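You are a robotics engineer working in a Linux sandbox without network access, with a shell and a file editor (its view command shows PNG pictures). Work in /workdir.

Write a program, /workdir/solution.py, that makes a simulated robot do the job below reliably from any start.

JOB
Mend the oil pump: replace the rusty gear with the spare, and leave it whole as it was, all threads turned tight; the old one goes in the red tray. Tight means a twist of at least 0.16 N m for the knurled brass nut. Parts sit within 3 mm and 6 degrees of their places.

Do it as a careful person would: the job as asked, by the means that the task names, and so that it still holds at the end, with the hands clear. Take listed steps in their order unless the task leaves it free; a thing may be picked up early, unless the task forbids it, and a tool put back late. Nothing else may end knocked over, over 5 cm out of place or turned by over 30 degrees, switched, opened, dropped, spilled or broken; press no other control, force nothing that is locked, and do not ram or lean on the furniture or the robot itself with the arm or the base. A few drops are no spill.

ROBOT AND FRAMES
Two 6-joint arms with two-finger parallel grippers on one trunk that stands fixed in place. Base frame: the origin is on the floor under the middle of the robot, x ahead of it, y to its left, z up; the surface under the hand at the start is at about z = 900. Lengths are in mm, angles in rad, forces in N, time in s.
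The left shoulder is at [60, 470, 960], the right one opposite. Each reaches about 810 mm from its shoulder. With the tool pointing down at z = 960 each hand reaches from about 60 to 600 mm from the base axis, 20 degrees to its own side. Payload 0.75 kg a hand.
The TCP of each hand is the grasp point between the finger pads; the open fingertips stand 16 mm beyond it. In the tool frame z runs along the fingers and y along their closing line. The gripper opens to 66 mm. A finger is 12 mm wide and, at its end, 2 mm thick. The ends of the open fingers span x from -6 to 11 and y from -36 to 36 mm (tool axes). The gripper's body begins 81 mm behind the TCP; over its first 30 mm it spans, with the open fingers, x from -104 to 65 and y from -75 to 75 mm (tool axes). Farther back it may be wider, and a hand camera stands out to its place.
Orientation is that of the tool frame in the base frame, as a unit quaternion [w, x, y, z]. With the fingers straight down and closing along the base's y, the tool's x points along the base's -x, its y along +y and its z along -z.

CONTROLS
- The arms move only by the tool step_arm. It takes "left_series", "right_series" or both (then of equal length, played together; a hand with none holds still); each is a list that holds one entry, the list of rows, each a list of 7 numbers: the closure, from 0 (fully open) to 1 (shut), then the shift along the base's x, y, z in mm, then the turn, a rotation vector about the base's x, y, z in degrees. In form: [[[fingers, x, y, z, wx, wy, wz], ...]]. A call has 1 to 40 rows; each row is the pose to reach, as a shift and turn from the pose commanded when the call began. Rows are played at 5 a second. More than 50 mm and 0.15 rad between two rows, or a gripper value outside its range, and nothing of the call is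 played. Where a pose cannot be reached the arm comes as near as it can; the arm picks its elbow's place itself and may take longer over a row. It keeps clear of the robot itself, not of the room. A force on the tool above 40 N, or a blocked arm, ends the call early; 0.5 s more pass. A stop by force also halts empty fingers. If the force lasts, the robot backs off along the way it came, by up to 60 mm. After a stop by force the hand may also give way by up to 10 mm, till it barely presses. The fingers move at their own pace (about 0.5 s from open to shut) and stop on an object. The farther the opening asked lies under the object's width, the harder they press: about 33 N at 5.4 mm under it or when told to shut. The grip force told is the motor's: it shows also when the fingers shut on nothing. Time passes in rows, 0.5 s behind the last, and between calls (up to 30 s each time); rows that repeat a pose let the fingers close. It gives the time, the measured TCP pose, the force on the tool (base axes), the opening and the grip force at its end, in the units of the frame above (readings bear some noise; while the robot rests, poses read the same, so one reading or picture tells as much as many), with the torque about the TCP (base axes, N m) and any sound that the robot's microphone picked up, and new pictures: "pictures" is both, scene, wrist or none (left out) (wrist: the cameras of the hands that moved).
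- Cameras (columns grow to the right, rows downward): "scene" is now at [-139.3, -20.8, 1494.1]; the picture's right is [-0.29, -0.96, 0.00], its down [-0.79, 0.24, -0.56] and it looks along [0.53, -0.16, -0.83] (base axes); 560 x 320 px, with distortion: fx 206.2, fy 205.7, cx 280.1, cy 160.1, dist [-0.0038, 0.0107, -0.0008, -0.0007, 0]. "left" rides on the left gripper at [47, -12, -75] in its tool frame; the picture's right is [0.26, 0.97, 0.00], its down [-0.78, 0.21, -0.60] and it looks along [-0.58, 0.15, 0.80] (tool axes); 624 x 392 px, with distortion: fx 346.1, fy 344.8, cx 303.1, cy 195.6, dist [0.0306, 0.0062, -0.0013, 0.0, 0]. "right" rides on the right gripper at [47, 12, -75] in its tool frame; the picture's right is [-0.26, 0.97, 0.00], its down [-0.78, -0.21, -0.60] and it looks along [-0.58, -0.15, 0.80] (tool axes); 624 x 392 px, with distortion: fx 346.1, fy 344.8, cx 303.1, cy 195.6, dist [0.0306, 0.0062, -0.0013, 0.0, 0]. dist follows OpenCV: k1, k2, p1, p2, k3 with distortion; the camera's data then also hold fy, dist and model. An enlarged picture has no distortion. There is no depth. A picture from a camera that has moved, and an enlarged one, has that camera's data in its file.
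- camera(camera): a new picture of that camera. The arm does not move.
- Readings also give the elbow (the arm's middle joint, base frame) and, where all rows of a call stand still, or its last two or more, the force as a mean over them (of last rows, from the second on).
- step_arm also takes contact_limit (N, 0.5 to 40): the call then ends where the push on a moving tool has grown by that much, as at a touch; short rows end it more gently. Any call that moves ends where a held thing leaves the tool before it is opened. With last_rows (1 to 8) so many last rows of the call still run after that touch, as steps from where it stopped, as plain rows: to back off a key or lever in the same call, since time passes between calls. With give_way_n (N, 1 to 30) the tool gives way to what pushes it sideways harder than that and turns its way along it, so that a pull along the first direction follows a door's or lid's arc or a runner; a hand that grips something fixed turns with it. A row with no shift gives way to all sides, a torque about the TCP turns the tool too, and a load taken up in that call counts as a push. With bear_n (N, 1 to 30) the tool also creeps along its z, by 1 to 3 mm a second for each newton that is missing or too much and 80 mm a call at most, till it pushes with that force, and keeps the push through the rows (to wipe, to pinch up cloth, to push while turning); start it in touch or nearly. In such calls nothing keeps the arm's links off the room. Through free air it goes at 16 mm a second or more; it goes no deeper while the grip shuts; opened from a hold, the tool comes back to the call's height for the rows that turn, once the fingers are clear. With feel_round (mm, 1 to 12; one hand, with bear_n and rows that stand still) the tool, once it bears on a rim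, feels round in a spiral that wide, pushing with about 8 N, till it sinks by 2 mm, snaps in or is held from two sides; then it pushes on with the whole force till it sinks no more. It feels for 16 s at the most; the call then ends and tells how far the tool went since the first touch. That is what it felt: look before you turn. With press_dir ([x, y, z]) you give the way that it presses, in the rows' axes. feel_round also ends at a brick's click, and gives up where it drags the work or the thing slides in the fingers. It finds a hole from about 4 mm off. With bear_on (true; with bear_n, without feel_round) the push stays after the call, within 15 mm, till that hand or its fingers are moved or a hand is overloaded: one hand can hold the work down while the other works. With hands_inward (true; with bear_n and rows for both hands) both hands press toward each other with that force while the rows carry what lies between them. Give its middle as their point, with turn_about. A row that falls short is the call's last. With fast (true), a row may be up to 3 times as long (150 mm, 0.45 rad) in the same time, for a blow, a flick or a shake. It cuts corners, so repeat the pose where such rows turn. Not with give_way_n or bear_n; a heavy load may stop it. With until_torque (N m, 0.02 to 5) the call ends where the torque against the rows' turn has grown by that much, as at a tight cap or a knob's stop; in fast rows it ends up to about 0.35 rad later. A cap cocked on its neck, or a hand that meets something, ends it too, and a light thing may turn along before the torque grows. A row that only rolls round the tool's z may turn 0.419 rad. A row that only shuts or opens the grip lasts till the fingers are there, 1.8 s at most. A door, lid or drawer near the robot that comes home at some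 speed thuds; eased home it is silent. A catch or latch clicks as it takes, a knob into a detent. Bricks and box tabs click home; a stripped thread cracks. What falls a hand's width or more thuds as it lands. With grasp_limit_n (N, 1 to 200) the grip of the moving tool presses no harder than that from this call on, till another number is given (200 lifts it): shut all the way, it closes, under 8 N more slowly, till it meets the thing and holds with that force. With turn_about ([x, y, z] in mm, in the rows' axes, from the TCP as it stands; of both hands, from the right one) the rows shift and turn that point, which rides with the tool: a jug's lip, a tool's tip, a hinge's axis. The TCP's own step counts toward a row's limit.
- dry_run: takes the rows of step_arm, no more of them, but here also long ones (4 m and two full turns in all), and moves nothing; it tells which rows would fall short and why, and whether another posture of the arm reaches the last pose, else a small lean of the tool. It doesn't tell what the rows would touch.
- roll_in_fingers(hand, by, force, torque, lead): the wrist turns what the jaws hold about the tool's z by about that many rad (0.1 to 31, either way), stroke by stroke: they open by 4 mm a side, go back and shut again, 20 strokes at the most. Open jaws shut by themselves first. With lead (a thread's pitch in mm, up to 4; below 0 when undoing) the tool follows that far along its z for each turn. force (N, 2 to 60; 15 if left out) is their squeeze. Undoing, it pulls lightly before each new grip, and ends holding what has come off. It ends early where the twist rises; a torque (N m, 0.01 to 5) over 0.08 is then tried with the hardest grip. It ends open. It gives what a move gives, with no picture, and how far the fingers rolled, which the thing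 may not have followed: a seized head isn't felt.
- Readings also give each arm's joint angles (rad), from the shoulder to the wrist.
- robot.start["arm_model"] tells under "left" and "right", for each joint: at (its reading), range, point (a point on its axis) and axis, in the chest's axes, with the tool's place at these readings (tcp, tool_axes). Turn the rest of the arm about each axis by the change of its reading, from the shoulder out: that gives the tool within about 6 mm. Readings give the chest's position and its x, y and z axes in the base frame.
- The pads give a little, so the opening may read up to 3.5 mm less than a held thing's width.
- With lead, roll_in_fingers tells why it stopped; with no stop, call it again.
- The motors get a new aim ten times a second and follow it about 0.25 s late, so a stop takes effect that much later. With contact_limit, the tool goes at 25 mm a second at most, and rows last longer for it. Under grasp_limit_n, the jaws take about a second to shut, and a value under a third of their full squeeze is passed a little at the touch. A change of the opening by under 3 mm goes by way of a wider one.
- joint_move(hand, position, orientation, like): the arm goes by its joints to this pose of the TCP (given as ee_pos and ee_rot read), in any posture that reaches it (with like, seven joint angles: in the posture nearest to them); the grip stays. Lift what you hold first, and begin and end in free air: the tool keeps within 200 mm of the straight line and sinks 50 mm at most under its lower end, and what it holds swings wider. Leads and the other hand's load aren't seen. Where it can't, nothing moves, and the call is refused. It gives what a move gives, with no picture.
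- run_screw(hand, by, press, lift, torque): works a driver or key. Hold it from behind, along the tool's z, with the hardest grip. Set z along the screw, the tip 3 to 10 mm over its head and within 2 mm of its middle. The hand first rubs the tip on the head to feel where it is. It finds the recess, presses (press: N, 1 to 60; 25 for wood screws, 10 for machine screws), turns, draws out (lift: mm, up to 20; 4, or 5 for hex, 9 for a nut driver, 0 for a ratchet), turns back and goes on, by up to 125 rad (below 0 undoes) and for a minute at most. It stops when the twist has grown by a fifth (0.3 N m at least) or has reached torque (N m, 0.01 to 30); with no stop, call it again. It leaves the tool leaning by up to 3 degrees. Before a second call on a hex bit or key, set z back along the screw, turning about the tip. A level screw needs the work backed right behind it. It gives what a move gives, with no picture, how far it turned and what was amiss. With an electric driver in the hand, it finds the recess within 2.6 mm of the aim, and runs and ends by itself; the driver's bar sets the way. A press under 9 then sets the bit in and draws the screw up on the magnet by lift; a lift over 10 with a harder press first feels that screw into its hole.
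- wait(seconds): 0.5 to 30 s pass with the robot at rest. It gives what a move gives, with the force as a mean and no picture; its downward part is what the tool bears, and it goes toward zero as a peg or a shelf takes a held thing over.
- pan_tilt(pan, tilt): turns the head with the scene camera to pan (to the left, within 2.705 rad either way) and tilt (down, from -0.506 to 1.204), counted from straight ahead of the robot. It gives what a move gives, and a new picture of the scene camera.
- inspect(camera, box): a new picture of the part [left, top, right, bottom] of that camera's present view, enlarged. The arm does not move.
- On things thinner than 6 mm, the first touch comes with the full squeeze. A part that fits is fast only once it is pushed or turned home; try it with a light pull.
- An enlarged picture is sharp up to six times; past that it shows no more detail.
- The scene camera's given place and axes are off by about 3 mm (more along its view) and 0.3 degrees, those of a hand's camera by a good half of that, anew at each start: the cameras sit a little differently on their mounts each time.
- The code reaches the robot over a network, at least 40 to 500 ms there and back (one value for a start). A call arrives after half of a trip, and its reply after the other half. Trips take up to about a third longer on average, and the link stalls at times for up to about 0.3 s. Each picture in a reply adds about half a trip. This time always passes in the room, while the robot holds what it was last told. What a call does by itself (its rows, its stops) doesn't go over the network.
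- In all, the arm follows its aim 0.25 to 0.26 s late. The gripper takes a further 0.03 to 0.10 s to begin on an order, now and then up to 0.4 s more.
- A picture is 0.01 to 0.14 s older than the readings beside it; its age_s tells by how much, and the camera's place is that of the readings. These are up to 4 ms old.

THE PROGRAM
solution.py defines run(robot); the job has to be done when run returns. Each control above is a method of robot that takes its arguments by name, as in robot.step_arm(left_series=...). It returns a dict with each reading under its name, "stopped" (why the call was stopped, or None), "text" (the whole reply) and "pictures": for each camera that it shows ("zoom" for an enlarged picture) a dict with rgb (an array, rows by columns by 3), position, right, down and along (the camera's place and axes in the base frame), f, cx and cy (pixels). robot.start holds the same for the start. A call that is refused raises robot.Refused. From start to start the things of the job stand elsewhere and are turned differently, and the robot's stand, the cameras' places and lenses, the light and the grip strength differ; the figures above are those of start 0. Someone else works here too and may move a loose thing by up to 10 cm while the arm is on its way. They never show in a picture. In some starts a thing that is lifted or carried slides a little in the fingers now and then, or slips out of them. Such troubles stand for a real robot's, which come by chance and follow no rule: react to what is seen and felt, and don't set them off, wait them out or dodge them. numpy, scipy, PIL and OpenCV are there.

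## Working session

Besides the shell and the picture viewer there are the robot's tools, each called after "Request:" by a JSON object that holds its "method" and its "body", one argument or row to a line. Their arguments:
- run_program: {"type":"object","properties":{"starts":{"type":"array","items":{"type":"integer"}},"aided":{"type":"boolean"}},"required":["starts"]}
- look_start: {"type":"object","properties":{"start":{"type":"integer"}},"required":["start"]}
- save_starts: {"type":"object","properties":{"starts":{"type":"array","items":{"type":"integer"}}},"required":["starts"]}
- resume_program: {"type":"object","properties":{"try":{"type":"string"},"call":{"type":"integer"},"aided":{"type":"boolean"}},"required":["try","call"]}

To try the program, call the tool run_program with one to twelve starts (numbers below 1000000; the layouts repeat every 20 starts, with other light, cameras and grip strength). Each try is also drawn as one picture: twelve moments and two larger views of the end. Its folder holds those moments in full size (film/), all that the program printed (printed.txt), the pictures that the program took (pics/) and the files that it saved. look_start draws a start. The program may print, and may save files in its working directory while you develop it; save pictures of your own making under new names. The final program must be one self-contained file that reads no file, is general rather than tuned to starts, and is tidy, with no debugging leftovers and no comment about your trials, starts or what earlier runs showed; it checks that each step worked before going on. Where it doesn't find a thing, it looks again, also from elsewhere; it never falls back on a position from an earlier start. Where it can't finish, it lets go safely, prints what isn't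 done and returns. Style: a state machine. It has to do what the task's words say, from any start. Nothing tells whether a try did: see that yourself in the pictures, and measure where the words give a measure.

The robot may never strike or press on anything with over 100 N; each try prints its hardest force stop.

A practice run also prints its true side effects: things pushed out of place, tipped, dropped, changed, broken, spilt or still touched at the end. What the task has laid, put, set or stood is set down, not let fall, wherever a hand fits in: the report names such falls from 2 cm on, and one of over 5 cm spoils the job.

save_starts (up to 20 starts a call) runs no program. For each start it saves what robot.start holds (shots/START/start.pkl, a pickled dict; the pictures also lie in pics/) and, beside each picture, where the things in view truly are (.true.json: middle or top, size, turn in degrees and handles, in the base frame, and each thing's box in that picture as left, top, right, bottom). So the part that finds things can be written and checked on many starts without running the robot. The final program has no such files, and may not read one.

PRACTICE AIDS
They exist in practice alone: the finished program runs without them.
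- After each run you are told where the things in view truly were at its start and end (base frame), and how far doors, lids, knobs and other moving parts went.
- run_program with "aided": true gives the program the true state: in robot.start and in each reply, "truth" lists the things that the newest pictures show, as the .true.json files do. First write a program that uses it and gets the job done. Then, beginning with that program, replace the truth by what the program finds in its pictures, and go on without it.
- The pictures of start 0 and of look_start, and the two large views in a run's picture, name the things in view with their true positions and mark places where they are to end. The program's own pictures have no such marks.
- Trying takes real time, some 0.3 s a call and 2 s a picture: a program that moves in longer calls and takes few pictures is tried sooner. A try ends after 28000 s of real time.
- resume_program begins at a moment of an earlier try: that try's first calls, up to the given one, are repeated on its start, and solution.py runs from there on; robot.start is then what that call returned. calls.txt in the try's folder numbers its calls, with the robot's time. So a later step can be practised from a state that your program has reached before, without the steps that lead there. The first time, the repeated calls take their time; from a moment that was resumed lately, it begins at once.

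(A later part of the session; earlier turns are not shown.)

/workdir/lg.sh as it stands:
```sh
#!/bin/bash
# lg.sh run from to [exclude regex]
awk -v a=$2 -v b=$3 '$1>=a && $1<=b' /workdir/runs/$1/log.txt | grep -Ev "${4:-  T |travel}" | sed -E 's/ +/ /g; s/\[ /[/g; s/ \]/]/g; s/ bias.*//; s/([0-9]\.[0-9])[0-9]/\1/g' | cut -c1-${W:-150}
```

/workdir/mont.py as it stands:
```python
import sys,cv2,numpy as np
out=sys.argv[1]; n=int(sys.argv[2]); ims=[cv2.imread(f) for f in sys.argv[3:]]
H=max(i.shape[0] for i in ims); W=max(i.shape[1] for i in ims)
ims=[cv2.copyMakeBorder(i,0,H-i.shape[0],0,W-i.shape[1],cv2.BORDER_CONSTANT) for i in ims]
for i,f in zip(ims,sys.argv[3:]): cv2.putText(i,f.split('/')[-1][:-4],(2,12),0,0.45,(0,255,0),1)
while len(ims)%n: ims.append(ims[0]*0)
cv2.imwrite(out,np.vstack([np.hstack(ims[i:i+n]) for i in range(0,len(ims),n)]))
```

```bash
cd /workdir; ./lg.sh 014_start2 325 420 '  T |travel|regrip|undo'; echo; ./lg.sh 014_start2 492 615 '  T |travel|regrip|undo|lower|identify'
```

```text
 325 744.0 watch nut 4 33 0.7 [0.5 0.0 -0.6 0.0 0.3 0.6]
 327 745.9 watch nut 4 34 0.7 [0.0 0.0 -0.0 0.0 -0.0 0.3]
 329 749.3 lower [-0.7 0.7 -1.4] [1. -0.2 3.6] 26.6
 330 750.5 lower [-0.9 0.5 -1.5] [1.5 0.8 3.6] 23.9
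 331 751.7 lower [-0.7 0.6 -1.4] [1.4 1.1 4.] 21.0
 332 752.9 lower [-0.4 0.7 -1.6] [1.1 0.9 3.8] 18.4
 333 754.0 lower [-1.6 0.2 -3.8] [-0.9 -1.2 10.] 17.8
 337 758.6 sight nut 4 64 0.8 [-1. -0.2 2.0 -0.0 0.0 -0.2]
 337 758.6 == LIFT_COVER cover cpu 20
 340 763.8 anchor 207 0.7 [0.4 -0.5 -1.1 -0.2 0.2 0.2] abs [4.7 -1.2 -1.0 -1.6 -1.0 -0.6]
 340 763.8 right picks cover lean 0 roll 0.8 effort 9
 343 767.6 anchor 201 0.6 [-0.6 -0.4 -0.3 0.0 -0.1 0.3] abs [4.0 -1.7 -1.3 -1.5 -1.2 -0.3]
 344 771.7 settle [-0.3 -0.0 2.7] [-0.1 -0.1 -0.0]
 345 774.7 settle [-1.7 0.5 -2.2] [-0.1 0.3 -0.0]
 346 777.6 settle [-0.4 -0.5 -1.5] [-0.0 0.1 -0.0]
 347 780.6 settle [-0.1 -0.3 -0.5] [-0.1 -0.0 0.0]
 349 782.0 watch cover 158 0.6 [0.2 0.3 -1.1 -0.9 0.4 0.8]
 350 786.3 park cover at [370. -360. 900.] tilts (0,)
 352 792.0 watch cover 157 0.6 [-0.5 -0.3 1.0 0.7 -0.5 -0.3]
 354 794.2 watch cover 158 0.6 [-0.0 -0.0 -0.0 -0.0 0.0 0.0]
 356 798.5 lower [-0.5 0.3 -0.0] [1.5 0.7 2.2] 25.2
 357 799.7 lower [-0.1 0.6 -0.1] [0.4 -0.1 2.2] 22.5
 358 801.0 lower [-1.0 0.2 0.2] [0.3 0.2 1.5] 19.3
 359 802.2 lower [-0.8 0.3 0.0] [1.1 0.5 3.7] 16.7
 360 803.4 lower [-1.3 0.0 -1.3] [0.3 -0.3 5.] 15.3
 361 804.6 lower [-1.4 0.1 -3.3] [0.5 -0.4 9.4] 14.5
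 365 809.5 sight cover 167 0.7 [0.9 0.9 -0.1 1.1 -1.8 0.0]
 365 809.5 == SCRAP_GEAR rusty gear cpu 22
 365 809.5 relay rusty gear right -> left at [330. 0. 900.] tilts (0,)
 368 816.7 anchor 253 0.6 [0.4 -0.1 0.6 0.0 -0.0 -0.2] abs [4.4 -1.9 -0.6 -1.5 -1.2 -0.5]
 368 816.7 gauge rusty gear 125 0.6 [-0.4 -0.4 2.1 0.4 -0.3 14.8]
 368 816.7 right picks rusty gear lean 0 roll 0.1 effort 3
 371 822.0 anchor 242 0.5 [0.1 0.0 0.1 0.1 0.5 0.2] abs [4.6 -1.9 -0.5 -1.4 -0.7 -0.3]
 371 822.0 gauge rusty gear 130 0.6 [-0.5 -0.2 1.2 0.2 -0.0 14.7]
 372 827.0 settle [-0.6 0.5 -0.2] [-0.1 0.1 -0.1]
 374 828.4 watch rusty gear 75 0.5 [-0.7 0.2 -0.4 -0.2 -1.3 -0.0]
 377 835.7 watch rusty gear 72 0.5 [-0.3 -0.1 -0.6 0.3 -1.8 0.1]
 379 839.1 watch rusty gear 76 0.5 [0.5 0.0 -0.4 -0.0 1.2 -0.0]
 381 843.1 lower [-0.7 0.4 6.5] [11.1 19.5 2.] 18.7
 382 844.3 lower [-0.7 0.3 3.7] [11.4 18.8 3.] 18.7
 383 845.5 lower [-0.8 0.2 1.0] [11. 17.7 4.4] 18.6
 384 846.7 lower [-0.8 0.1 -1.7] [10. 15.6 5.5] 18.6
 385 847.8 lower [-1.0 0.2 -4.3] [8.5 14.9 7.6] 18.4
 389 852.2 sight rusty gear 145 0.6 [-0.8 -0.7 0.0 -0.2 -0.0 0.4]
 393 864.9 sight rusty gear 119 0.6 [1.9 12.9 -3.9 2.6 -0.6 1.3]
 393 864.9 left picks rusty gear lean 16 roll -0.2 effort 39
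 396 869.3 sight rusty gear 137 0.5 [0.4 -1.2 -0.2 0.9 -1.1 -0.0]
 397 873.5 settle [-0.2 -0.2 0.4] [0.0 0.0 -0.0]
 399 874.9 watch rusty gear 90 0.4 [-0.6 -0.1 -0.4 -0.2 -0.3 -0.4]
 402 881.9 watch rusty gear 40 0.1 [13.9 2.1 6.2 1.6 11.4 -0.2]
 403 881.9 sight red tray 110 0.7 [1.6 12.6 -3.7 2.2 -0.2 4.0]
 405 885.7 watch rusty gear 41 0.1 [23.2 6.5 -3.2 -7.4 24.0 -8.3]
 407 888.1 watch rusty gear 41 0.1 [24.7 6.3 -6.7 -7.6 26.0 -7.3]
 409 892.1 lower [-0.5 -2.4 7.0] [18.2 -9.7 1.5] 18.2
 410 893.3 lower [-0.3 -2.5 6.6] [18.1 -10.9 0.3] 15.8
 411 894.5 lower [-0.6 -2.3 4.8] [16.5 -10.2 1.6] 14.8
 412 895.7 lower [-0.6 -2.3 2.1] [16.1 -8.2 3.6] 14.7
 413 896.9 lower [-1.0 -2.0 -0.4] [13.6 -7.4 5.4] 14.5
 414 898.0 lower [-0.8 -1.9 -3.1] [11.9 -5.7 6.5] 14.4
 418 902.6 sight rusty gear 34 0.1 [-5.1 -5.2 -9.2 -1.2 0.4 19.3]
 418 902.6 identify rusty gear at [580. 186. 928.]: 45 0.2 [585.2 184.4 925.8] 35
 418 902.6 identify rusty gear at [628. 178. 924.]: 26 0.1 [618.7 179.9 926.9] 36
 418 902.6 !! SCRAP_GEAR: the rusty gear is not where it was

 493 1109.9 == FIT_GEAR spare cpu 125
 495 1112.3 anchor 331 0.5 [0.7 -0.2 -0.0 -0.0 -0.2 -0.2] abs [5.3 -2.1 -0.6 -1.4 -0.9 -0.5]
 495 1112.3 driver 53 0.8 [-0.0 -0.1 -0.0 0.0 -0.0 -0.1]
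 495 1112.3 relay spare left -> right at [330. 0. 900.] tilts (0,)
 499 1123.6 sight spare 181 0.7 [4. 13.2 2.0 2.7 -0.8 2.4]
 499 1123.6 left picks spare lean 0 roll -0.0 effort 3
 502 1128.0 sight spare 174 0.7 [0.9 -0.5 0.0 2.8 -0.6 -0.0]
 503 1132.1 settle [0.2 0.1 -1.4] [0.1 0.1 0.0]
 505 1133.5 watch spare 110 0.7 [0.3 -0.2 0.0 -0.4 0.5 0.1]
 508 1140.2 watch spare 99 0.6 [0.0 0.1 0.0 -0.3 0.1 -0.1]
 510 1142.7 watch spare 100 0.6 [-0.0 0.0 0.0 -0.0 -0.0 0.0]
 521 1157.5 sight spare 175 0.7 [0.6 1.7 -0.6 3.0 -1.2 0.1]
 525 1169.8 sight spare 156 0.7 [-2.9 -13.0 0.7 -0.4 0.4 -2.6]
 525 1169.8 right picks spare lean 0 roll -0.0 effort 2
 528 1174.0 sight spare 175 0.7 [-0.2 0.3 0.5 0.2 -0.0 -0.2]
 529 1178.2 settle [-1.0 0.4 3.9] [-0. 0.1 -0.0]
 530 1181.1 settle [0.8 0.7 -0.4] [0.2 -0.0 -0.]
 532 1182.5 watch spare 89 0.6 [-0.3 0.4 -0.4 -0.1 -1.1 0.1]
 535 1190.2 watch spare 85 0.6 [-0.0 -0.0 0.0 0.3 -0.0 -0.0]
 535 1190.2 anchor 134 0.5 [-0.5 0.1 -0.2 -0.2 -0.0 0.0] abs [4.7 -1.9 -0.8 -1.6 -1.0 -0.5]
 535 1190.2 line_up [-1.0 1.7 -2.5 0.4 -0.0 -0.0]
 536 1194.8 settle [-0.9 -0.5 3.1] [-0.0 -0.1 0.0]
 537 1197.8 settle [-0.3 0.5 2.7] [0.1 -0.0 0.0]
 538 1200.8 settle [0.2 -0.5 1.4] [0.0 -0.1 0.1]
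 539 1200.8 watch spare 82 0.6 [-0.0 -0.1 0.0 0.1 0.0 0.0]
 539 1200.8 anchor 141 0.5 [0. -0.0 0.2 -0.2 0.3 0.2] abs [4.7 -2.0 -0.5 -1.9 -0.7 -0.2]
 539 1200.8 line_up [0.3 -0.2 1.2 0.3 -0.3 0.0]
 549 1214.2 insert rests at 1.9
 552 1217.6 anchor 221 0.5 [-0.1 0.4 -0.1 0.2 -0.5 -0.3] abs [4.6 -1.5 -0.6 -1.6 -1.2 -0.6]
 552 1217.6 gauge spare 146 0.8 [-0.2 -0.2 1.0 0.2 -0.2 15.1]
 552 1217.6 == FIT_COVER cover cpu 135
 555 1226.6 sight cover 171 0.7 [0.2 -0.4 0.6 0.3 -1.0 -1.0]
 555 1226.6 right picks cover lean 0 roll -0.3 effort 6
 558 1230.7 sight cover 196 0.7 [0.5 -0.0 0.0 -0.1 0.2 -0.3]
 559 1234.8 settle [-1.5 -0.3 -3.3] [-0.0 0.6 0.1]
 560 1237.8 settle [-1.0 0.3 -1.0] [-0.0 0.2 -0.0]
 562 1239.1 watch cover 171 0.7 [0.1 -0.3 0.2 -0.0 0.1 0.1]
 565 1248.9 watch cover 164 0.6 [0.0 0.0 -0.1 -0.0 -0.3 0.2]
 565 1248.9 line_up [0.9 0.4 -10.8 -0.7 -0.0 0.1]
 566 1253.1 settle [-0.7 0.1 3.8] [0.2 -0.1 0.2]
 567 1256.1 settle [-0.4 -0.5 1.3] [-0.0 -0.0 -0.2]
 568 1259.2 settle [-0.1 0. 1.5] [0.1 -0.2 0.0]
 569 1259.2 watch cover 162 0.6 [0.0 -0.0 0. -0.0 -0.0 0.0]
 569 1259.2 line_up [-0.1 0.0 1.5 0.1 -0.3 0.1]
 571 1262.6 insert rests at 37.1
 572 1265.6 wriggle 0 [0.3 -1.1 31.0] [-8.9 -8.4 -8.6]
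 575 1269.1 insert rests at 25.3
 576 1272.1 wriggle 0 [0.2 -0.1 21.1] [-10.3 -8.8 -7.8]
 578 1274.8 insert rests at 18.7
 579 1277.8 wriggle 0 [0.4 -0.2 16.0] [-12.5 -11.6 -7.6]
 581 1280.2 insert rests at 12.9
 582 1283.1 wriggle 0 [-0.0 -0.3 9.] [-10.5 -8.9 -7.6]
 584 1285.4 insert rests at 6.3
 585 1288.5 wriggle 0 [0.2 -0.3 3.2] [-11. -10.1 -7.4]
 585 1288.5 !! FIT_COVER: the cover catches 3 mm over its seat
 588 1293.8 == FIT_COVER cover cpu 137
 590 1295.5 watch cover 164 0.6 [-0.0 0.0 -0. -0. -0.2 0.0]
 590 1295.5 line_up [-0.8 0.3 -3.8 -0.0 -0.3 0.1]
 591 1299.5 settle [-0.7 -0.2 5.8] [0.3 -0.3 0.2]
 592 1302.6 settle [0.2 0.9 3.6] [0.4 -0.4 -0.1]
 593 1305.7 settle [-0.9 -0.8 1.3] [-0.1 0.0 0.0]
 594 1308.7 settle [0.0 0.2 -1.3] [0.0 0.0 0.1]
 595 1308.7 watch cover 164 0.6 [-0.0 0.0 -0.0 0.0 0.0 0.0]
 595 1308.7 line_up [0.0 0.2 -1.3 0.0 0.0 0.2]
 613 1331.4 insert rests at 1.2
```

```bash
cd /workdir && ./lg.sh 014_start2 540 549;  ./lg.sh 014_start2 570 574; ./lg.sh 014_start2 603 668 '  T |travel|settle' | cut -c1-120; R=runs/014_start2; python mont.py v/a.png 2 $R/v_0407_watch.jpg $R/v_0418_sight.jpg $R/v_0539_anchor.jpg $R/v_0495_driver.jpg; python -c "
import cv2;i=cv2.imread('v/a.png');cv2.imwrite('v/a.png',cv2.resize(i,(1400,int(1400*i.shape[0]/i.shape[1])),interpolation=cv2.INTER_AREA))"
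```

```text
 540 1203.5 lower [0.6 0.0 3.1] [11.7 10.5 1.9] 22.7
 541 1204.7 lower [0.5 -0.0 1.6] [9.5 9.1 1.4] 21.3
 542 1205.9 lower [0.5 -0.1 1.7] [9. 8.9 1.3] 18.3
 543 1207.0 lower [0.0 0.3 2.0] [8.7 7.4 1.2] 15.1
 544 1208.3 lower [0.2 0.4 2.0] [4.7 3.1 -1.4] 12.3
 545 1209.4 lower [0.2 0.4 0.1] [7.1 5.8 0.9] 11.3
 546 1210.6 lower [0.2 0.7 0.2] [-2.5 -2.6 -2.6] 8.3
 547 1211.8 lower [0.0 0.6 -2.5] [3.8 3.8 5.1] 8.2
 548 1213.0 lower [-0.2 0.6 -4.9] [5.6 5.5 11.1] 7.8
 549 1214.2 insert rests at 1.9
 570 1261.4 lower [-0.0 -0.1 3.8] [15.8 15.7 2.7] 45.3
 571 1262.6 insert rests at 37.1
 572 1265.6 wriggle 0 [0.3 -1.1 31.0] [-8.9 -8.4 -8.6]
 573 1266.8 lower [0.8 0.9 -0.7] [0.2 1.1 -1.7] 37.5
 574 1267.9 lower [0.9 0.3 2.4] [13.6 14.5 2.2] 31.5
 603 1319.5 lower [0.3 0.3 -0.1] [13.2 14.3 2.] 29.0
 604 1320.6 lower [0.1 0.0 -0.7] [14.7 13.5 1.1] 26.7
 605 1321.8 lower [0.8 -0.1 0.1] [15.4 13.9 1.5] 23.0
 606 1323.0 lower [0.8 -0.0 -2.7] [13.3 13.7 3.8] 23.0
 607 1324.2 lower [0.9 -0.0 -5.2] [12.7 11.7 4.7] 22.6
 608 1325.5 lower [0.3 -0.0 -7.2] [9.6 9.8 2.8] 21.7
 609 1326.7 lower [0.8 0.0 -5.7] [11. 9.6 1.5] 17.3
 610 1327.9 lower [0.2 -0.1 -6.6] [8. 8.1 0.9] 15.3
 611 1329.0 lower [0.6 0.2 -5.1] [7.1 7.9 0.5] 10.9
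 612 1330.2 lower [0.5 -0.0 -4.6] [9.5 7.3 0.3] 7.5
 613 1331.4 lower [0.4 -0.0 -7.3] [5.2 4.6 1.2] 7.3
 613 1331.4 insert rests at 1.2
 617 1338.4 anchor 121 0.7 [-0.8 -2.8 -0.2 0.5 -0.2 -1.1] abs [3.0 -4.5 -2.6 -0.5 -2.3 -0.6]
 617 1338.4 gauge cover 191 0.8 [-0.2 -0.9 -0.8 0.9 -1.4 -0.4]
 617 1338.4 == FIT_NUT nut 1 cpu 138
 617 1338.4 right sweep lean 0 range 5.7
 620 1344.4 sight nut 1 57 0.8 [-0.7 -2.2 -1.5 0.1 -0.0 -0.]
 620 1344.4 right picks nut 1 lean 0 roll 0.4 effort 1
 623 1348.8 sight nut 1 67 0.8 [0.0 -0.4 -0.2 0.3 -0.1 -2.2]
 627 1357.2 watch nut 1 34 0.8 [0.3 0.2 0.7 0.3 0.7 -0.3]
 630 1363.4 watch nut 1 29 0.8 [-1.5 -0.0 1.5 -0.2 -2.0 -0.5]
 630 1363.4 anchor 173 0.6 [1.5 1.4 0.8 0.1 0.7 -0.0] abs [4.5 -3.0 -1.8 -0.3 -1.6 -0.7]
 630 1363.4 line_up [-0.8 -2.8 -10.0 -1.6 1.2 -0.6]
 635 1376.3 watch nut 1 30 0.8 [-0.3 -0.0 0.0 -0.1 -0.5 0.1]
 635 1376.3 anchor 179 0.6 [-0.7 -0.5 0.8 0.4 -0.3 0.2] abs [3.7 -3.5 -0.9 0.0 -1.9 -0.4]
 635 1376.3 line_up [0.3 -0.2 -0.5 -0.7 0.7 -0.1]
 636 1378.4 lower [0.5 -0.1 0.7] [4.9 5.2 2.8] 11.0
 637 1379.6 lower [0.7 -0.1 -0.9] [0.7 0.6 2.1] 10.7
 638 1380.8 lower [0.8 0.2 -1.2] [-6.8 -8.6 -2.9] 9.0
 639 1381.9 lower [1.4 0.5 -2.1] [-5.3 -6.2 -1.1] 8.0
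 640 1383.1 lower [1.2 0.4 -4.0] [-0.8 -1.9 5.5] 7.9
 641 1384.3 lower [1.0 0.2 -5.8] [2.2 2.9 8.8] 7.8
 642 1385.5 lower [-0.7 1.3 -5.3] [1.1 2. 4.4] 5.3
 642 1385.5 nut rests at -0.6
 643 1387.8 first [0.8 1.8 1.3] [4.8 3.6 1.] [0.1 0.1 0.0] 20.0
 644 1389.2 pull 0.2 [-9. -11.8 -21.3]
 647 1396.0 regrip [0.4 -0.0 -3.3] rise 7.5
 649 1400.6 pinched twist -0.0
 650 1404.6 screw rise 6.3 twist -0.0 [0.3 0.2 -1.0] [-7. -9.7 -1.7] [0.2 -0.1 -0.0] 20.3
 652 1410.5 regrip [-0.4 -0.4 -7.7] rise 6.4
 655 1418.0 pinched twist -0.0
 656 1422.0 screw rise 5.2 twist 0.0 [0.0 0.6 -1.1] [2.1 2.4 0.7] [0.1 0.1 0.0] 20.0
 658 1427.7 regrip [0.0 0.4 -4.9] rise 5.2
 661 1435.5 pinched twist -0.0
 662 1439.4 screw rise 4.1 twist 0.0 [0.0 0.0 -0.2] [2.8 2.9 -0.5] [-0.0 0.3 0.0] 20.0
 664 1445.2 regrip [-0.3 0.4 -2.4] rise 4.1
 665 1447.0 pinched twist -0.0
 666 1451.0 screw rise 2.9 twist 0.0 [0.3 0.8 -2.9] [4.2 3.9 2.] [-0.1 0.3 0.0] 19.9
 668 1456.8 regrip [0.0 0.7 -5.9] rise 3.0
```

View /workdir/v/a.png

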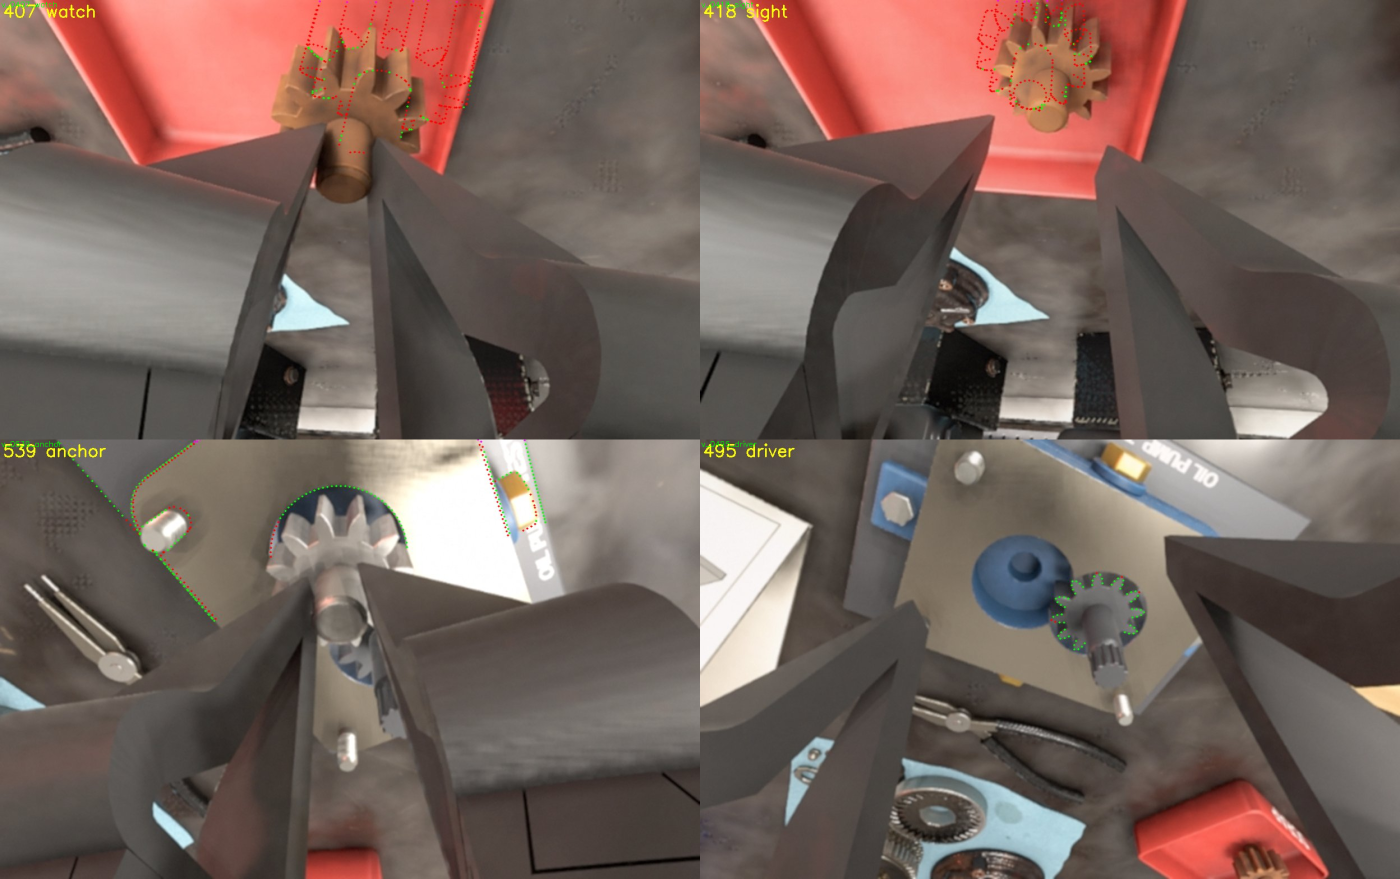

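```bash
cd /workdir && wc -l src/* && cat src/a_geom.py src/b_vision.py
```

```text
  116 src/a_geom.py
  335 src/b_vision.py
  165 src/c_parts.py
   51 src/d_kin.py
  174 src/e_arm.py
  178 src/f_bench.py
  501 src/g_hand.py
  353 src/h_job.py
 1873 total
import copy
import itertools
import math
from collections import Counter, namedtuple
from enum import Enum, auto

import cv2
import numpy as np
from scipy.optimize import nnls
from scipy.spatial import ConvexHull
from scipy.spatial.transform import Rotation

X, Y, Z = np.eye(3)
DEG = math.pi / 180
BENCH = 900.0            # the bench top; the hand cameras tie each arm's readings to it


class Setback(Exception):
    """A step did not work out. The job goes on from what is found afterwards."""


# ---------------------------------------------------------------- poses

def unit(v):
    return np.asarray(v, float) / (np.linalg.norm(v) + 1e-12)


def turn(vector):
    return cv2.Rodrigues(np.asarray(vector, float))[0]


def turn_vector(R):
    return Rotation.from_matrix(R).as_rotvec()


def turn_onto(a, b):
    """The shortest rotation that takes direction a to direction b."""
    c = np.cross(a, b)
    return turn(unit(c) * math.atan2(np.linalg.norm(c), np.dot(a, b)))


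def angle_between(a, b):
    return math.atan2(np.linalg.norm(np.cross(a, b)), np.dot(a, b))


def wrap(a, period=2 * math.pi):
    return (a + period / 2) % period - period / 2


def heading(v):
    return math.atan2(v[1], v[0])


def level(a):
    return np.array([math.cos(a), math.sin(a), 0.0])


def pose(p=(0, 0, 0), R=None):
    T = np.eye(4)
    T[:3, 3] = p
    if R is not None:
        T[:3, :3] = R
    return T


def inv(T):
    return pose(-T[:3, :3].T @ T[:3, 3], T[:3, :3].T)


def apply(T, points):
    return np.asarray(points, float) @ T[:3, :3].T + T[:3, 3]


def shifted(T, d):
    return pose(T[:3, 3] + d, T[:3, :3])


def moved(T, d):
    """T shifted by d[:3] and turned about its own origin by d[3:], both in the outer axes."""
    return pose(T[:3, 3] + d[:3], turn(d[3:]) @ T[:3, :3])


def difference(A, B):
    """The step d for which moved(B, d) is A."""
    return np.r_[A[:3, 3] - B[:3, 3], turn_vector(A[:3, :3] @ B[:3, :3].T)]


def turned_about(T, point, R):
    return pose(point + R @ (T[:3, 3] - point), R @ T[:3, :3])


def spun(T, angle):
    """T turned about its own z."""
    return T @ pose(R=turn(Z * angle))


def tilt_of(T):
    return angle_between(T[:3, 2], Z)


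def flat(v):
    return float(np.linalg.norm(np.asarray(v)[:2]))


def attitude(bearing, lean=0.0):
    """Fingers down with the hand's camera looking toward the bearing; a lean tips the fingers that way too."""
    return turn(Z * bearing) @ turn(-Y * lean) @ np.diag([-1.0, 1, -1])


def slant_of(T):
    """The turn that takes fingers that point straight down to those of the tool at T."""
    return turn_onto(-Z, T[:3, 2])


def backed(T, mm):
    return T @ pose(-Z * mm)


# ---------------------------------------------------------------- pictures and edge fitting

BRIGHT, WARM = 0, 1      # the two channels in which edges are sought: luminance, red minus blue


class View:
    """One picture with its camera: T is the camera's pose, hidden marks pixels to ignore."""

    def __init__(self, picture):
        self.rgb = np.asarray(picture["rgb"])
        self.height, self.width = self.rgb.shape[:2]
        axes = np.array([picture["right"], picture["down"], picture["along"]], float).T
        self.T = pose(picture["position"], Rotation.from_matrix(axes).as_matrix())
        self.f = np.array([picture["f"], picture.get("fy", picture["f"])], float)
        self.c = np.array([picture["cx"], picture["cy"]], float)
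        self.dist = np.array(picture.get("dist", np.zeros(5)), float)
        self.hidden = np.zeros((self.height, self.width), bool)
        rgb = self.rgb.astype(np.float32)
        grey = rgb.mean(2)
        self.channels = np.dstack([24 * np.sqrt(grey + 8), 20 * (rgb[..., 0] - rgb[..., 2]) / np.sqrt(grey + 30)])
        self._slopes = {}

    def pixels(self, points):
        """Pixels of points that are given in the camera's own frame."""
        points = np.asarray(points, float)
        xy = np.clip(points[..., :2] / np.maximum(points[..., 2:], 1.0), -3, 3)
        k1, k2, p1, p2 = self.dist[:4]
        x, y = xy[..., 0], xy[..., 1]
        r2 = np.minimum(x * x + y * y, 2.5)
        radial = 1 + r2 * (k1 + k2 * r2)
        bent = np.stack([x * radial + 2 * p1 * x * y + p2 * (r2 + 2 * x * x),
                         y * radial + 2 * p2 * x * y + p1 * (r2 + 2 * y * y)], -1)
        return bent * self.f + self.c

    def project(self, points):
        return self.pixels(apply(inv(self.T), points))

    def ray(self, pixel):
        K = np.array([[self.f[0], 0, self.c[0]], [0, self.f[1], self.c[1]], [0, 0, 1]])
        xy = cv2.undistortPoints(np.array([[pixel]], float), K, self.dist).ravel()
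        return self.T[:3, :3] @ unit([xy[0], xy[1], 1])

    def at_height(self, pixel, z):
        d = self.ray(pixel)
        return self.T[:3, 3] + d * (z - self.T[2, 3]) / min(d[2], -1e-3)

    def shows(self, uv, margin=2):
        u, v = np.rint(uv[..., 0]).astype(int), np.rint(uv[..., 1]).astype(int)
        inside = (u >= margin) & (u < self.width - margin) & (v >= margin) & (v < self.height - margin)
        return inside & ~self.hidden[np.clip(v, 0, self.height - 1), np.clip(u, 0, self.width - 1)]

    def slope(self, uv, normal, channel, blur):
        """How steeply each sample's channel falls along its normal, at the pixels uv (samples x places x 2)."""
        if blur not in self._slopes:
            soft = cv2.GaussianBlur(self.channels, (0, 0), blur)
            both = [cv2.Sobel(soft, cv2.CV_32F, *order, ksize=3) for order in ((1, 0), (0, 1))]
            self._slopes[blur] = np.dstack(both) * (math.hypot(blur, 1) / 3.2)
        uv = uv.astype(np.float32)
        g = cv2.remap(self._slopes[blur], uv[..., 0], uv[..., 1], cv2.INTER_LINEAR)
        warm = (channel == WARM)[:, None]
        return -(np.where(warm, g[..., 1], g[..., 0]) * normal[:, :1] + np.where(warm, g[..., 3], g[..., 2]) * normal[:, 1:])


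class Solid:
    """A convex piece of a part. cue = (channel, sign, weight) tells how its outline shows:
    sign 1 where the piece is higher in that channel than its background, -1 lower, 0 either."""

    def __init__(self, points, cue=None):
        points = np.asarray(points, float)
        hull = ConvexHull(points)
        self.cue, self.corners = cue, points[hull.vertices]
        self.middle = self.corners.mean(0)
        self.radius = np.linalg.norm(self.corners - self.middle, axis=1).max()
        self.planes, face = np.unique(hull.equations.round(5), axis=0, return_inverse=True)
        face = face.ravel()
        edges = np.array([(face[i], face[j], *np.delete(hull.simplices[i], k)) for i, around in enumerate(hull.neighbors)
                          for k, j in enumerate(around) if i < j and face[i] != face[j]])
        self.faces, self.ends = edges[:, :2], points[edges[:, 2:]]

    def at(self, T):
        other = copy.copy(self)
        other.corners, other.middle, other.ends = (apply(T, p) for p in (self.corners, self.middle, self.ends))
        normals = self.planes[:, :3] @ T[:3, :3].T
        other.planes = np.c_[normals, self.planes[:, 3] - normals @ T[:3, 3]]
        return other

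    def gap(self, other):
        """The distance to another solid; beyond 20 mm it may be told too small."""
        coarse = math.dist(self.middle, other.middle) - self.radius - other.radius
        if coarse > 20:
            return coarse
        mine = np.arange(len(self.corners) + len(other.corners)) < len(self.corners)
        corners = np.r_[self.corners - self.middle, self.middle - other.corners]
        return nnls(np.c_[corners, 1e4 * mine, 1e4 * ~mine].T, [0, 0, 0, 1e4, 1e4], maxiter=500)[1]

    def outline(self, eye):
        front = self.planes[:, :3] @ eye + self.planes[:, 3] > 0
        return self.ends[front[self.faces[:, 0]] != front[self.faces[:, 1]]]

    def entry(self, eye, rays, margin=0.0):
        """The part of each ray's length at which it enters the solid; infinite where it does not."""
        start = self.planes[:, :3] @ eye + self.planes[:, 3] + margin
        rate = rays @ self.planes[:, :3].T
        cross = -start / np.where(np.abs(rate) < 1e-9, 1e-9, rate)
        enter = np.where(rate < 0, cross, 0).max(1, initial=0)
        return np.where(enter < np.where(rate >= 0, cross, 1).min(1, initial=1), enter, np.inf)

    def hides(self, eye, points):
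        rays = points - eye
        reach = np.clip(rays @ (self.middle - eye) / (rays ** 2).sum(1), 0, 1)
        hidden = np.linalg.norm(eye + rays * reach[:, None] - self.middle, axis=1) < self.radius
        if hidden.any():
            hidden[hidden] = self.entry(eye, rays[hidden], 0.25) < 1
        return hidden


class Line:
    """A crease on a face of a part, seen from the side that `facing` points to; the cue is that of its inside."""

    def __init__(self, points, cue, facing=Z, closed=True, inside=None):
        points = np.asarray(points, float)
        self.ends = np.stack([points, np.roll(points, -1, 0)], 1)[:None if closed else -1]
        self.middle = points.mean(0) if inside is None else np.asarray(inside, float)
        self.cue, self.facing = cue, np.asarray(facing, float)

    def at(self, T):
        other = copy.copy(self)
        other.ends, other.middle, other.facing = apply(T, self.ends), apply(T, self.middle), T[:3, :3] @ self.facing
        return other

    def outline(self, eye):
        return self.ends if (eye - self.middle) @ self.facing > 0 else self.ends[:0]


def placed(shape, T):
    return [piece.at(T) for piece in shape]


class Edges:
    """Points on the edges of a part that a view should show, in the part's own frame.
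    Others are solids, in the outer frame, that may stand in the way."""

    def __init__(self, view, part, T, others=(), spacing=4.0):
        local = inv(view.T) @ T
        eye = inv(local)[:3, 3]
        rows = [np.zeros((0, 12))]
        for piece in part:
            ends = piece.outline(eye) if piece.cue else ()
            if not len(ends):
                continue
            length = np.linalg.norm(np.diff(view.pixels(apply(local, ends)), axis=1)[:, 0], axis=1)
            length = np.minimum(length, 900) + 1e-6
            total = np.cumsum(length)
            marks = np.arange(spacing / 2, total[-1], spacing)
            k = np.searchsorted(total, marks)
            along = ends[k, 1] - ends[k, 0]
            at = ends[k, 1] - along * ((total[k] - marks) / length[k])[:, None]
            along /= np.linalg.norm(along, axis=1, keepdims=True)
            rows.append(np.c_[at, along, np.tile(np.r_[piece.middle, piece.cue], (len(k), 1))])
        rows = np.vstack(rows)
        seen = apply(local, rows[:, :3])
        rows = rows[(seen[:, 2] > 15) & view.shows(view.pixels(seen), -12)]
        for solid in part:
            if isinstance(solid, Solid):
                rows = rows[~solid.hides(eye, rows[:, :3])]
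        for solid in others:
            rows = rows[~solid.hides(view.T[:3, 3], apply(T, rows[:, :3]))]
        self.points, self.along, self.inside = rows[:, :3], rows[:, 3:6], rows[:, 6:9]
        self.channel, self.sign, self.weight = rows[:, 9:].T
        self.view = view

    def image(self, T):
        """Pixels of the samples and their outward normals, for the part at T."""
        local = inv(self.view.T) @ T
        uv, ahead, inside = (self.view.pixels(apply(local, p))
                             for p in (self.points, self.points + 0.3 * self.along, self.inside))
        normal = (ahead - uv)[:, ::-1] * [1, -1]
        normal /= np.linalg.norm(normal, axis=1, keepdims=True) + 1e-9
        return uv, normal * np.where(((uv - inside) * normal).sum(1) < 0, -1, 1)[:, None]

    def contrast(self, uv, normal, blur):
        s = self.view.slope(uv, normal, self.channel, blur)
        return np.where(self.sign[:, None] == 0, np.abs(s), s * self.sign[:, None]) * self.view.shows(uv)

    def seek(self, T, reach):
        """For each sample: its normal, the pixel of the nearest strong edge along it, a weight, and its most weight."""
        uv, normal = self.image(T)
        step = max(0.5, reach / 10)
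        offsets = np.arange(-reach - step, reach + 1.5 * step, step)
        s = self.contrast(uv[:, None] + normal[:, None] * offsets[:, None], normal, 0.7 if reach < 5 else 1.4)
        before, here, after = s[:, :-2], s[:, 1:-1], s[:, 2:]
        peak = (here >= before) & (here > after) & (here > 2) & (before != 0) & (after != 0)
        merit = np.where(peak, np.abs(here) / (np.abs(here) + 40) * np.exp(-(offsets[1:-1] / reach) ** 2), 0)
        i, k = np.arange(len(uv)), merit.argmax(1)
        a, b, c = before[i, k], here[i, k], after[i, k]
        offset = offsets[k + 1] + step * np.clip(0.5 * (a - c) / np.minimum(a - 2 * b + c, -1e-6), -0.5, 0.5)
        weight = np.where(peak[i, k], b * b / (b * b + 150), 0) * self.weight
        return normal, uv + normal * offset[:, None], weight, self.view.shows(uv) * self.weight

    def jacobian(self, T, normal):
        """Pixels along each normal for a shift and turn of the part (outer axes, about its origin)."""
        arm = self.points @ T[:3, :3].T
        seen = apply(inv(self.view.T), arm + T[:3, 3])
        depth = np.maximum(seen[:, 2:], 1.0)
        g = normal * self.view.f / depth
        g = np.c_[g, -(g * seen[:, :2] / depth).sum(1)] @ self.view.T[:3, :3].T
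        return np.c_[g, np.cross(arm, g)]


class Fit:
    """A fitted pose: support is the weight of the edge samples that agree with it, share its part of those in view."""

    def __init__(self, T, support=0.0, share=0.0):
        self.T, self.support, self.share = T, support, share
        self.merit = support * math.sqrt(share)

    def holds(self, support, share):
        return self.support >= support and self.share >= share


def best_of(fits, default=None):
    return max(fits, key=lambda fit: fit.merit, default=Fit(default))


def spread(mm, degrees, about=(0, 0, 0)):
    """The inverse covariance of a pose that is known to about so many mm and degrees (one value, or one an axis),
    where its turns go about a point that lies so far from its origin."""
    carry = np.eye(6)
    carry[:3, 3:] = np.cross(np.eye(3), about).T
    return carry.T @ np.diag(1 / np.r_[np.ones(3) * mm, np.radians(np.ones(3) * degrees)] ** 2) @ carry


def refine(view, part, T, prior, others=(), reaches=(7, 4, 2.5)):
    """Pulls the pose T of a part onto the edges of a view; prior is the inverse covariance of T."""
    first = T
    for reach in reaches:
        edges = Edges(view, part, T, others)
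        if not len(edges.points):
            return Fit(T)
        normal, target, weight, shown = edges.seek(T, reach)
        scale = max(0.5, reach / 4)
        for _ in range(4):
            miss = ((target - edges.image(T)[0]) * normal).sum(1)
            J = edges.jacobian(T, normal)
            w = weight / (1 + (miss / scale) ** 2) / (2.5 * scale) ** 2
            T = moved(T, np.linalg.solve(J.T @ (J * w[:, None]) + prior, J.T @ (miss * w) - prior @ difference(T, first)))
    support = weight @ np.exp(-(miss / 1.3) ** 2)
    return Fit(T, support, support / max(shown.sum(), 1.0))


def candidates(view, part, guesses, pixels, others, keep, on_level):
    """Slides each guessed pose across the picture by up to so many pixels; returns the best matching poses."""
    step = 2.0 if pixels < 25 else 3.0
    line = np.arange(-math.ceil(pixels / step), math.ceil(pixels / step) + 1) * step
    shifts = np.stack(np.meshgrid(line, line), -1).reshape(-1, 2)
    peaks = []
    for T in guesses:
        e = Edges(view, part, T, others, spacing=6.0)
        if len(e.points) < 5:
            continue
        uv, normal = e.image(T)
        s = e.contrast(uv[:, None] + shifts, normal, 1.8)
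        score = (e.weight @ (s / (np.abs(s) + 20))).reshape(len(line), -1).astype(np.float32)
        tops = np.flatnonzero(score >= cv2.dilate(score, np.ones((5, 5), np.uint8)))
        sight = apply(T, np.median(e.points, 0)) - view.T[:3, 3]
        for k in tops[np.argsort(-score.flat[tops])[:2]]:
            shift = view.T[:3, :2] @ (shifts[k] / view.f * (sight @ view.T[:3, 2]))
            if on_level:
                shift -= (sight + shift) * shift[2] / min((sight + shift)[2], -20)
            peaks.append((score.flat[k], shifted(T, shift)))
    return [T for _, T in sorted(peaks, key=lambda peak: -peak[0])[:keep]]


def locate(view, part, guesses, pixels, prior, others=(), keep=4, on_level=False):
    """The best fit of a part that lies within so many pixels of one of the guessed poses (on_level: and at its height)."""
    fits = [refine(view, part, T, prior, others) for T in candidates(view, part, guesses, pixels, others, keep, on_level)]
    return refine(view, part, best_of(fits, guesses[0]).T, prior, others, (3, 2))


class Map:
    """A view laid out on a level plane in front of the robot. Its tints are redness, yellowness and
    brightness, each counted from that of the bare bench."""

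    CELL = 2.5

    def __init__(self, view, z):
        x, y = np.meshgrid(np.arange(120, 800, self.CELL), np.arange(-800, 700, self.CELL), indexing="ij")
        self.points = np.dstack([x, y, np.full(x.shape, z)])
        self.eye = view.T[:3, 3]
        seen = apply(inv(view.T), self.points)
        uv = view.pixels(seen).astype(np.float32)
        self.shown = view.shows(uv) & (seen[..., 2] > 20)
        rgb = cv2.remap(cv2.GaussianBlur(view.rgb, (0, 0), 0.7), uv[..., 0], uv[..., 1], cv2.INTER_LINEAR).astype(np.float32)
        total = rgb.sum(2) + 30
        self.tints = np.dstack([(rgb[..., 0] - rgb[..., 1]) / total, (rgb[..., 1] - rgb[..., 2]) / total, np.log(total) / 5])
        ahead = self.shown & (np.abs(x - 450) < 170) & (np.abs(y) < 500)
        if ahead.any():
            self.tints -= np.median(self.tints[ahead], 0)

    def blurred(self, values, mm):
        return cv2.GaussianBlur((values * self.shown).astype(np.float32), (0, 0), mm / self.CELL)

    def blobs(self, tint, radius, known, near=None):
        """Places of patches with that tint and about that size, the likeliest first.
        What the known solids account for counts less."""
        off = np.minimum(self.tints - tint, [1, 1, 0.03])
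        like = np.exp(-(off ** 2).sum(2) / (2 * 0.06 ** 2))
        score = self.blurred(like, radius / 2) - self.blurred(like, radius * 1.3)
        window = np.ones((2 * int(radius / self.CELL) + 1,) * 2, np.uint8)
        peaks = (score >= cv2.dilate(score, window)) & (score > 0.04)
        points, score = self.points[peaks], score[peaks]
        score[np.any([solid.hides(self.eye, points) for solid in known] or [score < 0], 0)] *= 0.4
        if near is not None:
            score = score * (0.2 + np.exp(-((points - near)[:, :2] ** 2).sum(1) / 150.0 ** 2))
        return points[np.argsort(-score)]

    def roughness(self):
        """How much outline there is round each cell: little on the bare bench."""
        slope = np.linalg.norm(np.gradient(self.tints, axis=(0, 1)), axis=0).max(2)
        return self.blurred(np.clip(slope - 0.008, 0, 0.02) / 0.02, 12)

    def brink(self, point):
        """The bench's front edge before a point on it, where the lit top ends: (a point of the edge, the way inward)."""
        out, side = np.meshgrid(np.arange(60, 300, self.CELL), np.arange(-250, 400, 5.0), indexing="ij")
        brinks = []
        for inward in map(level, np.arange(-20, 21, 2) * DEG):
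            at = point - out[..., None] * inward + side[..., None] * np.cross(Z, inward)
            cell = ((at - self.points[0, 0]) / self.CELL).astype(np.float32)
            light = cv2.remap(self.tints[..., 2], cell[..., 1], cell[..., 0], cv2.INTER_LINEAR, borderMode=cv2.BORDER_REPLICATE)
            profile = np.median(light, 1)
            k = (profile < np.median(profile[:10]) - 0.035).argmax()
            brinks.append(((np.diff(profile[max(k - 3, 0):k + 4]) ** 2).sum(), point - out[k, 0] * inward, inward))
        return max(brinks, key=lambda brink: brink[0])[1:]
```

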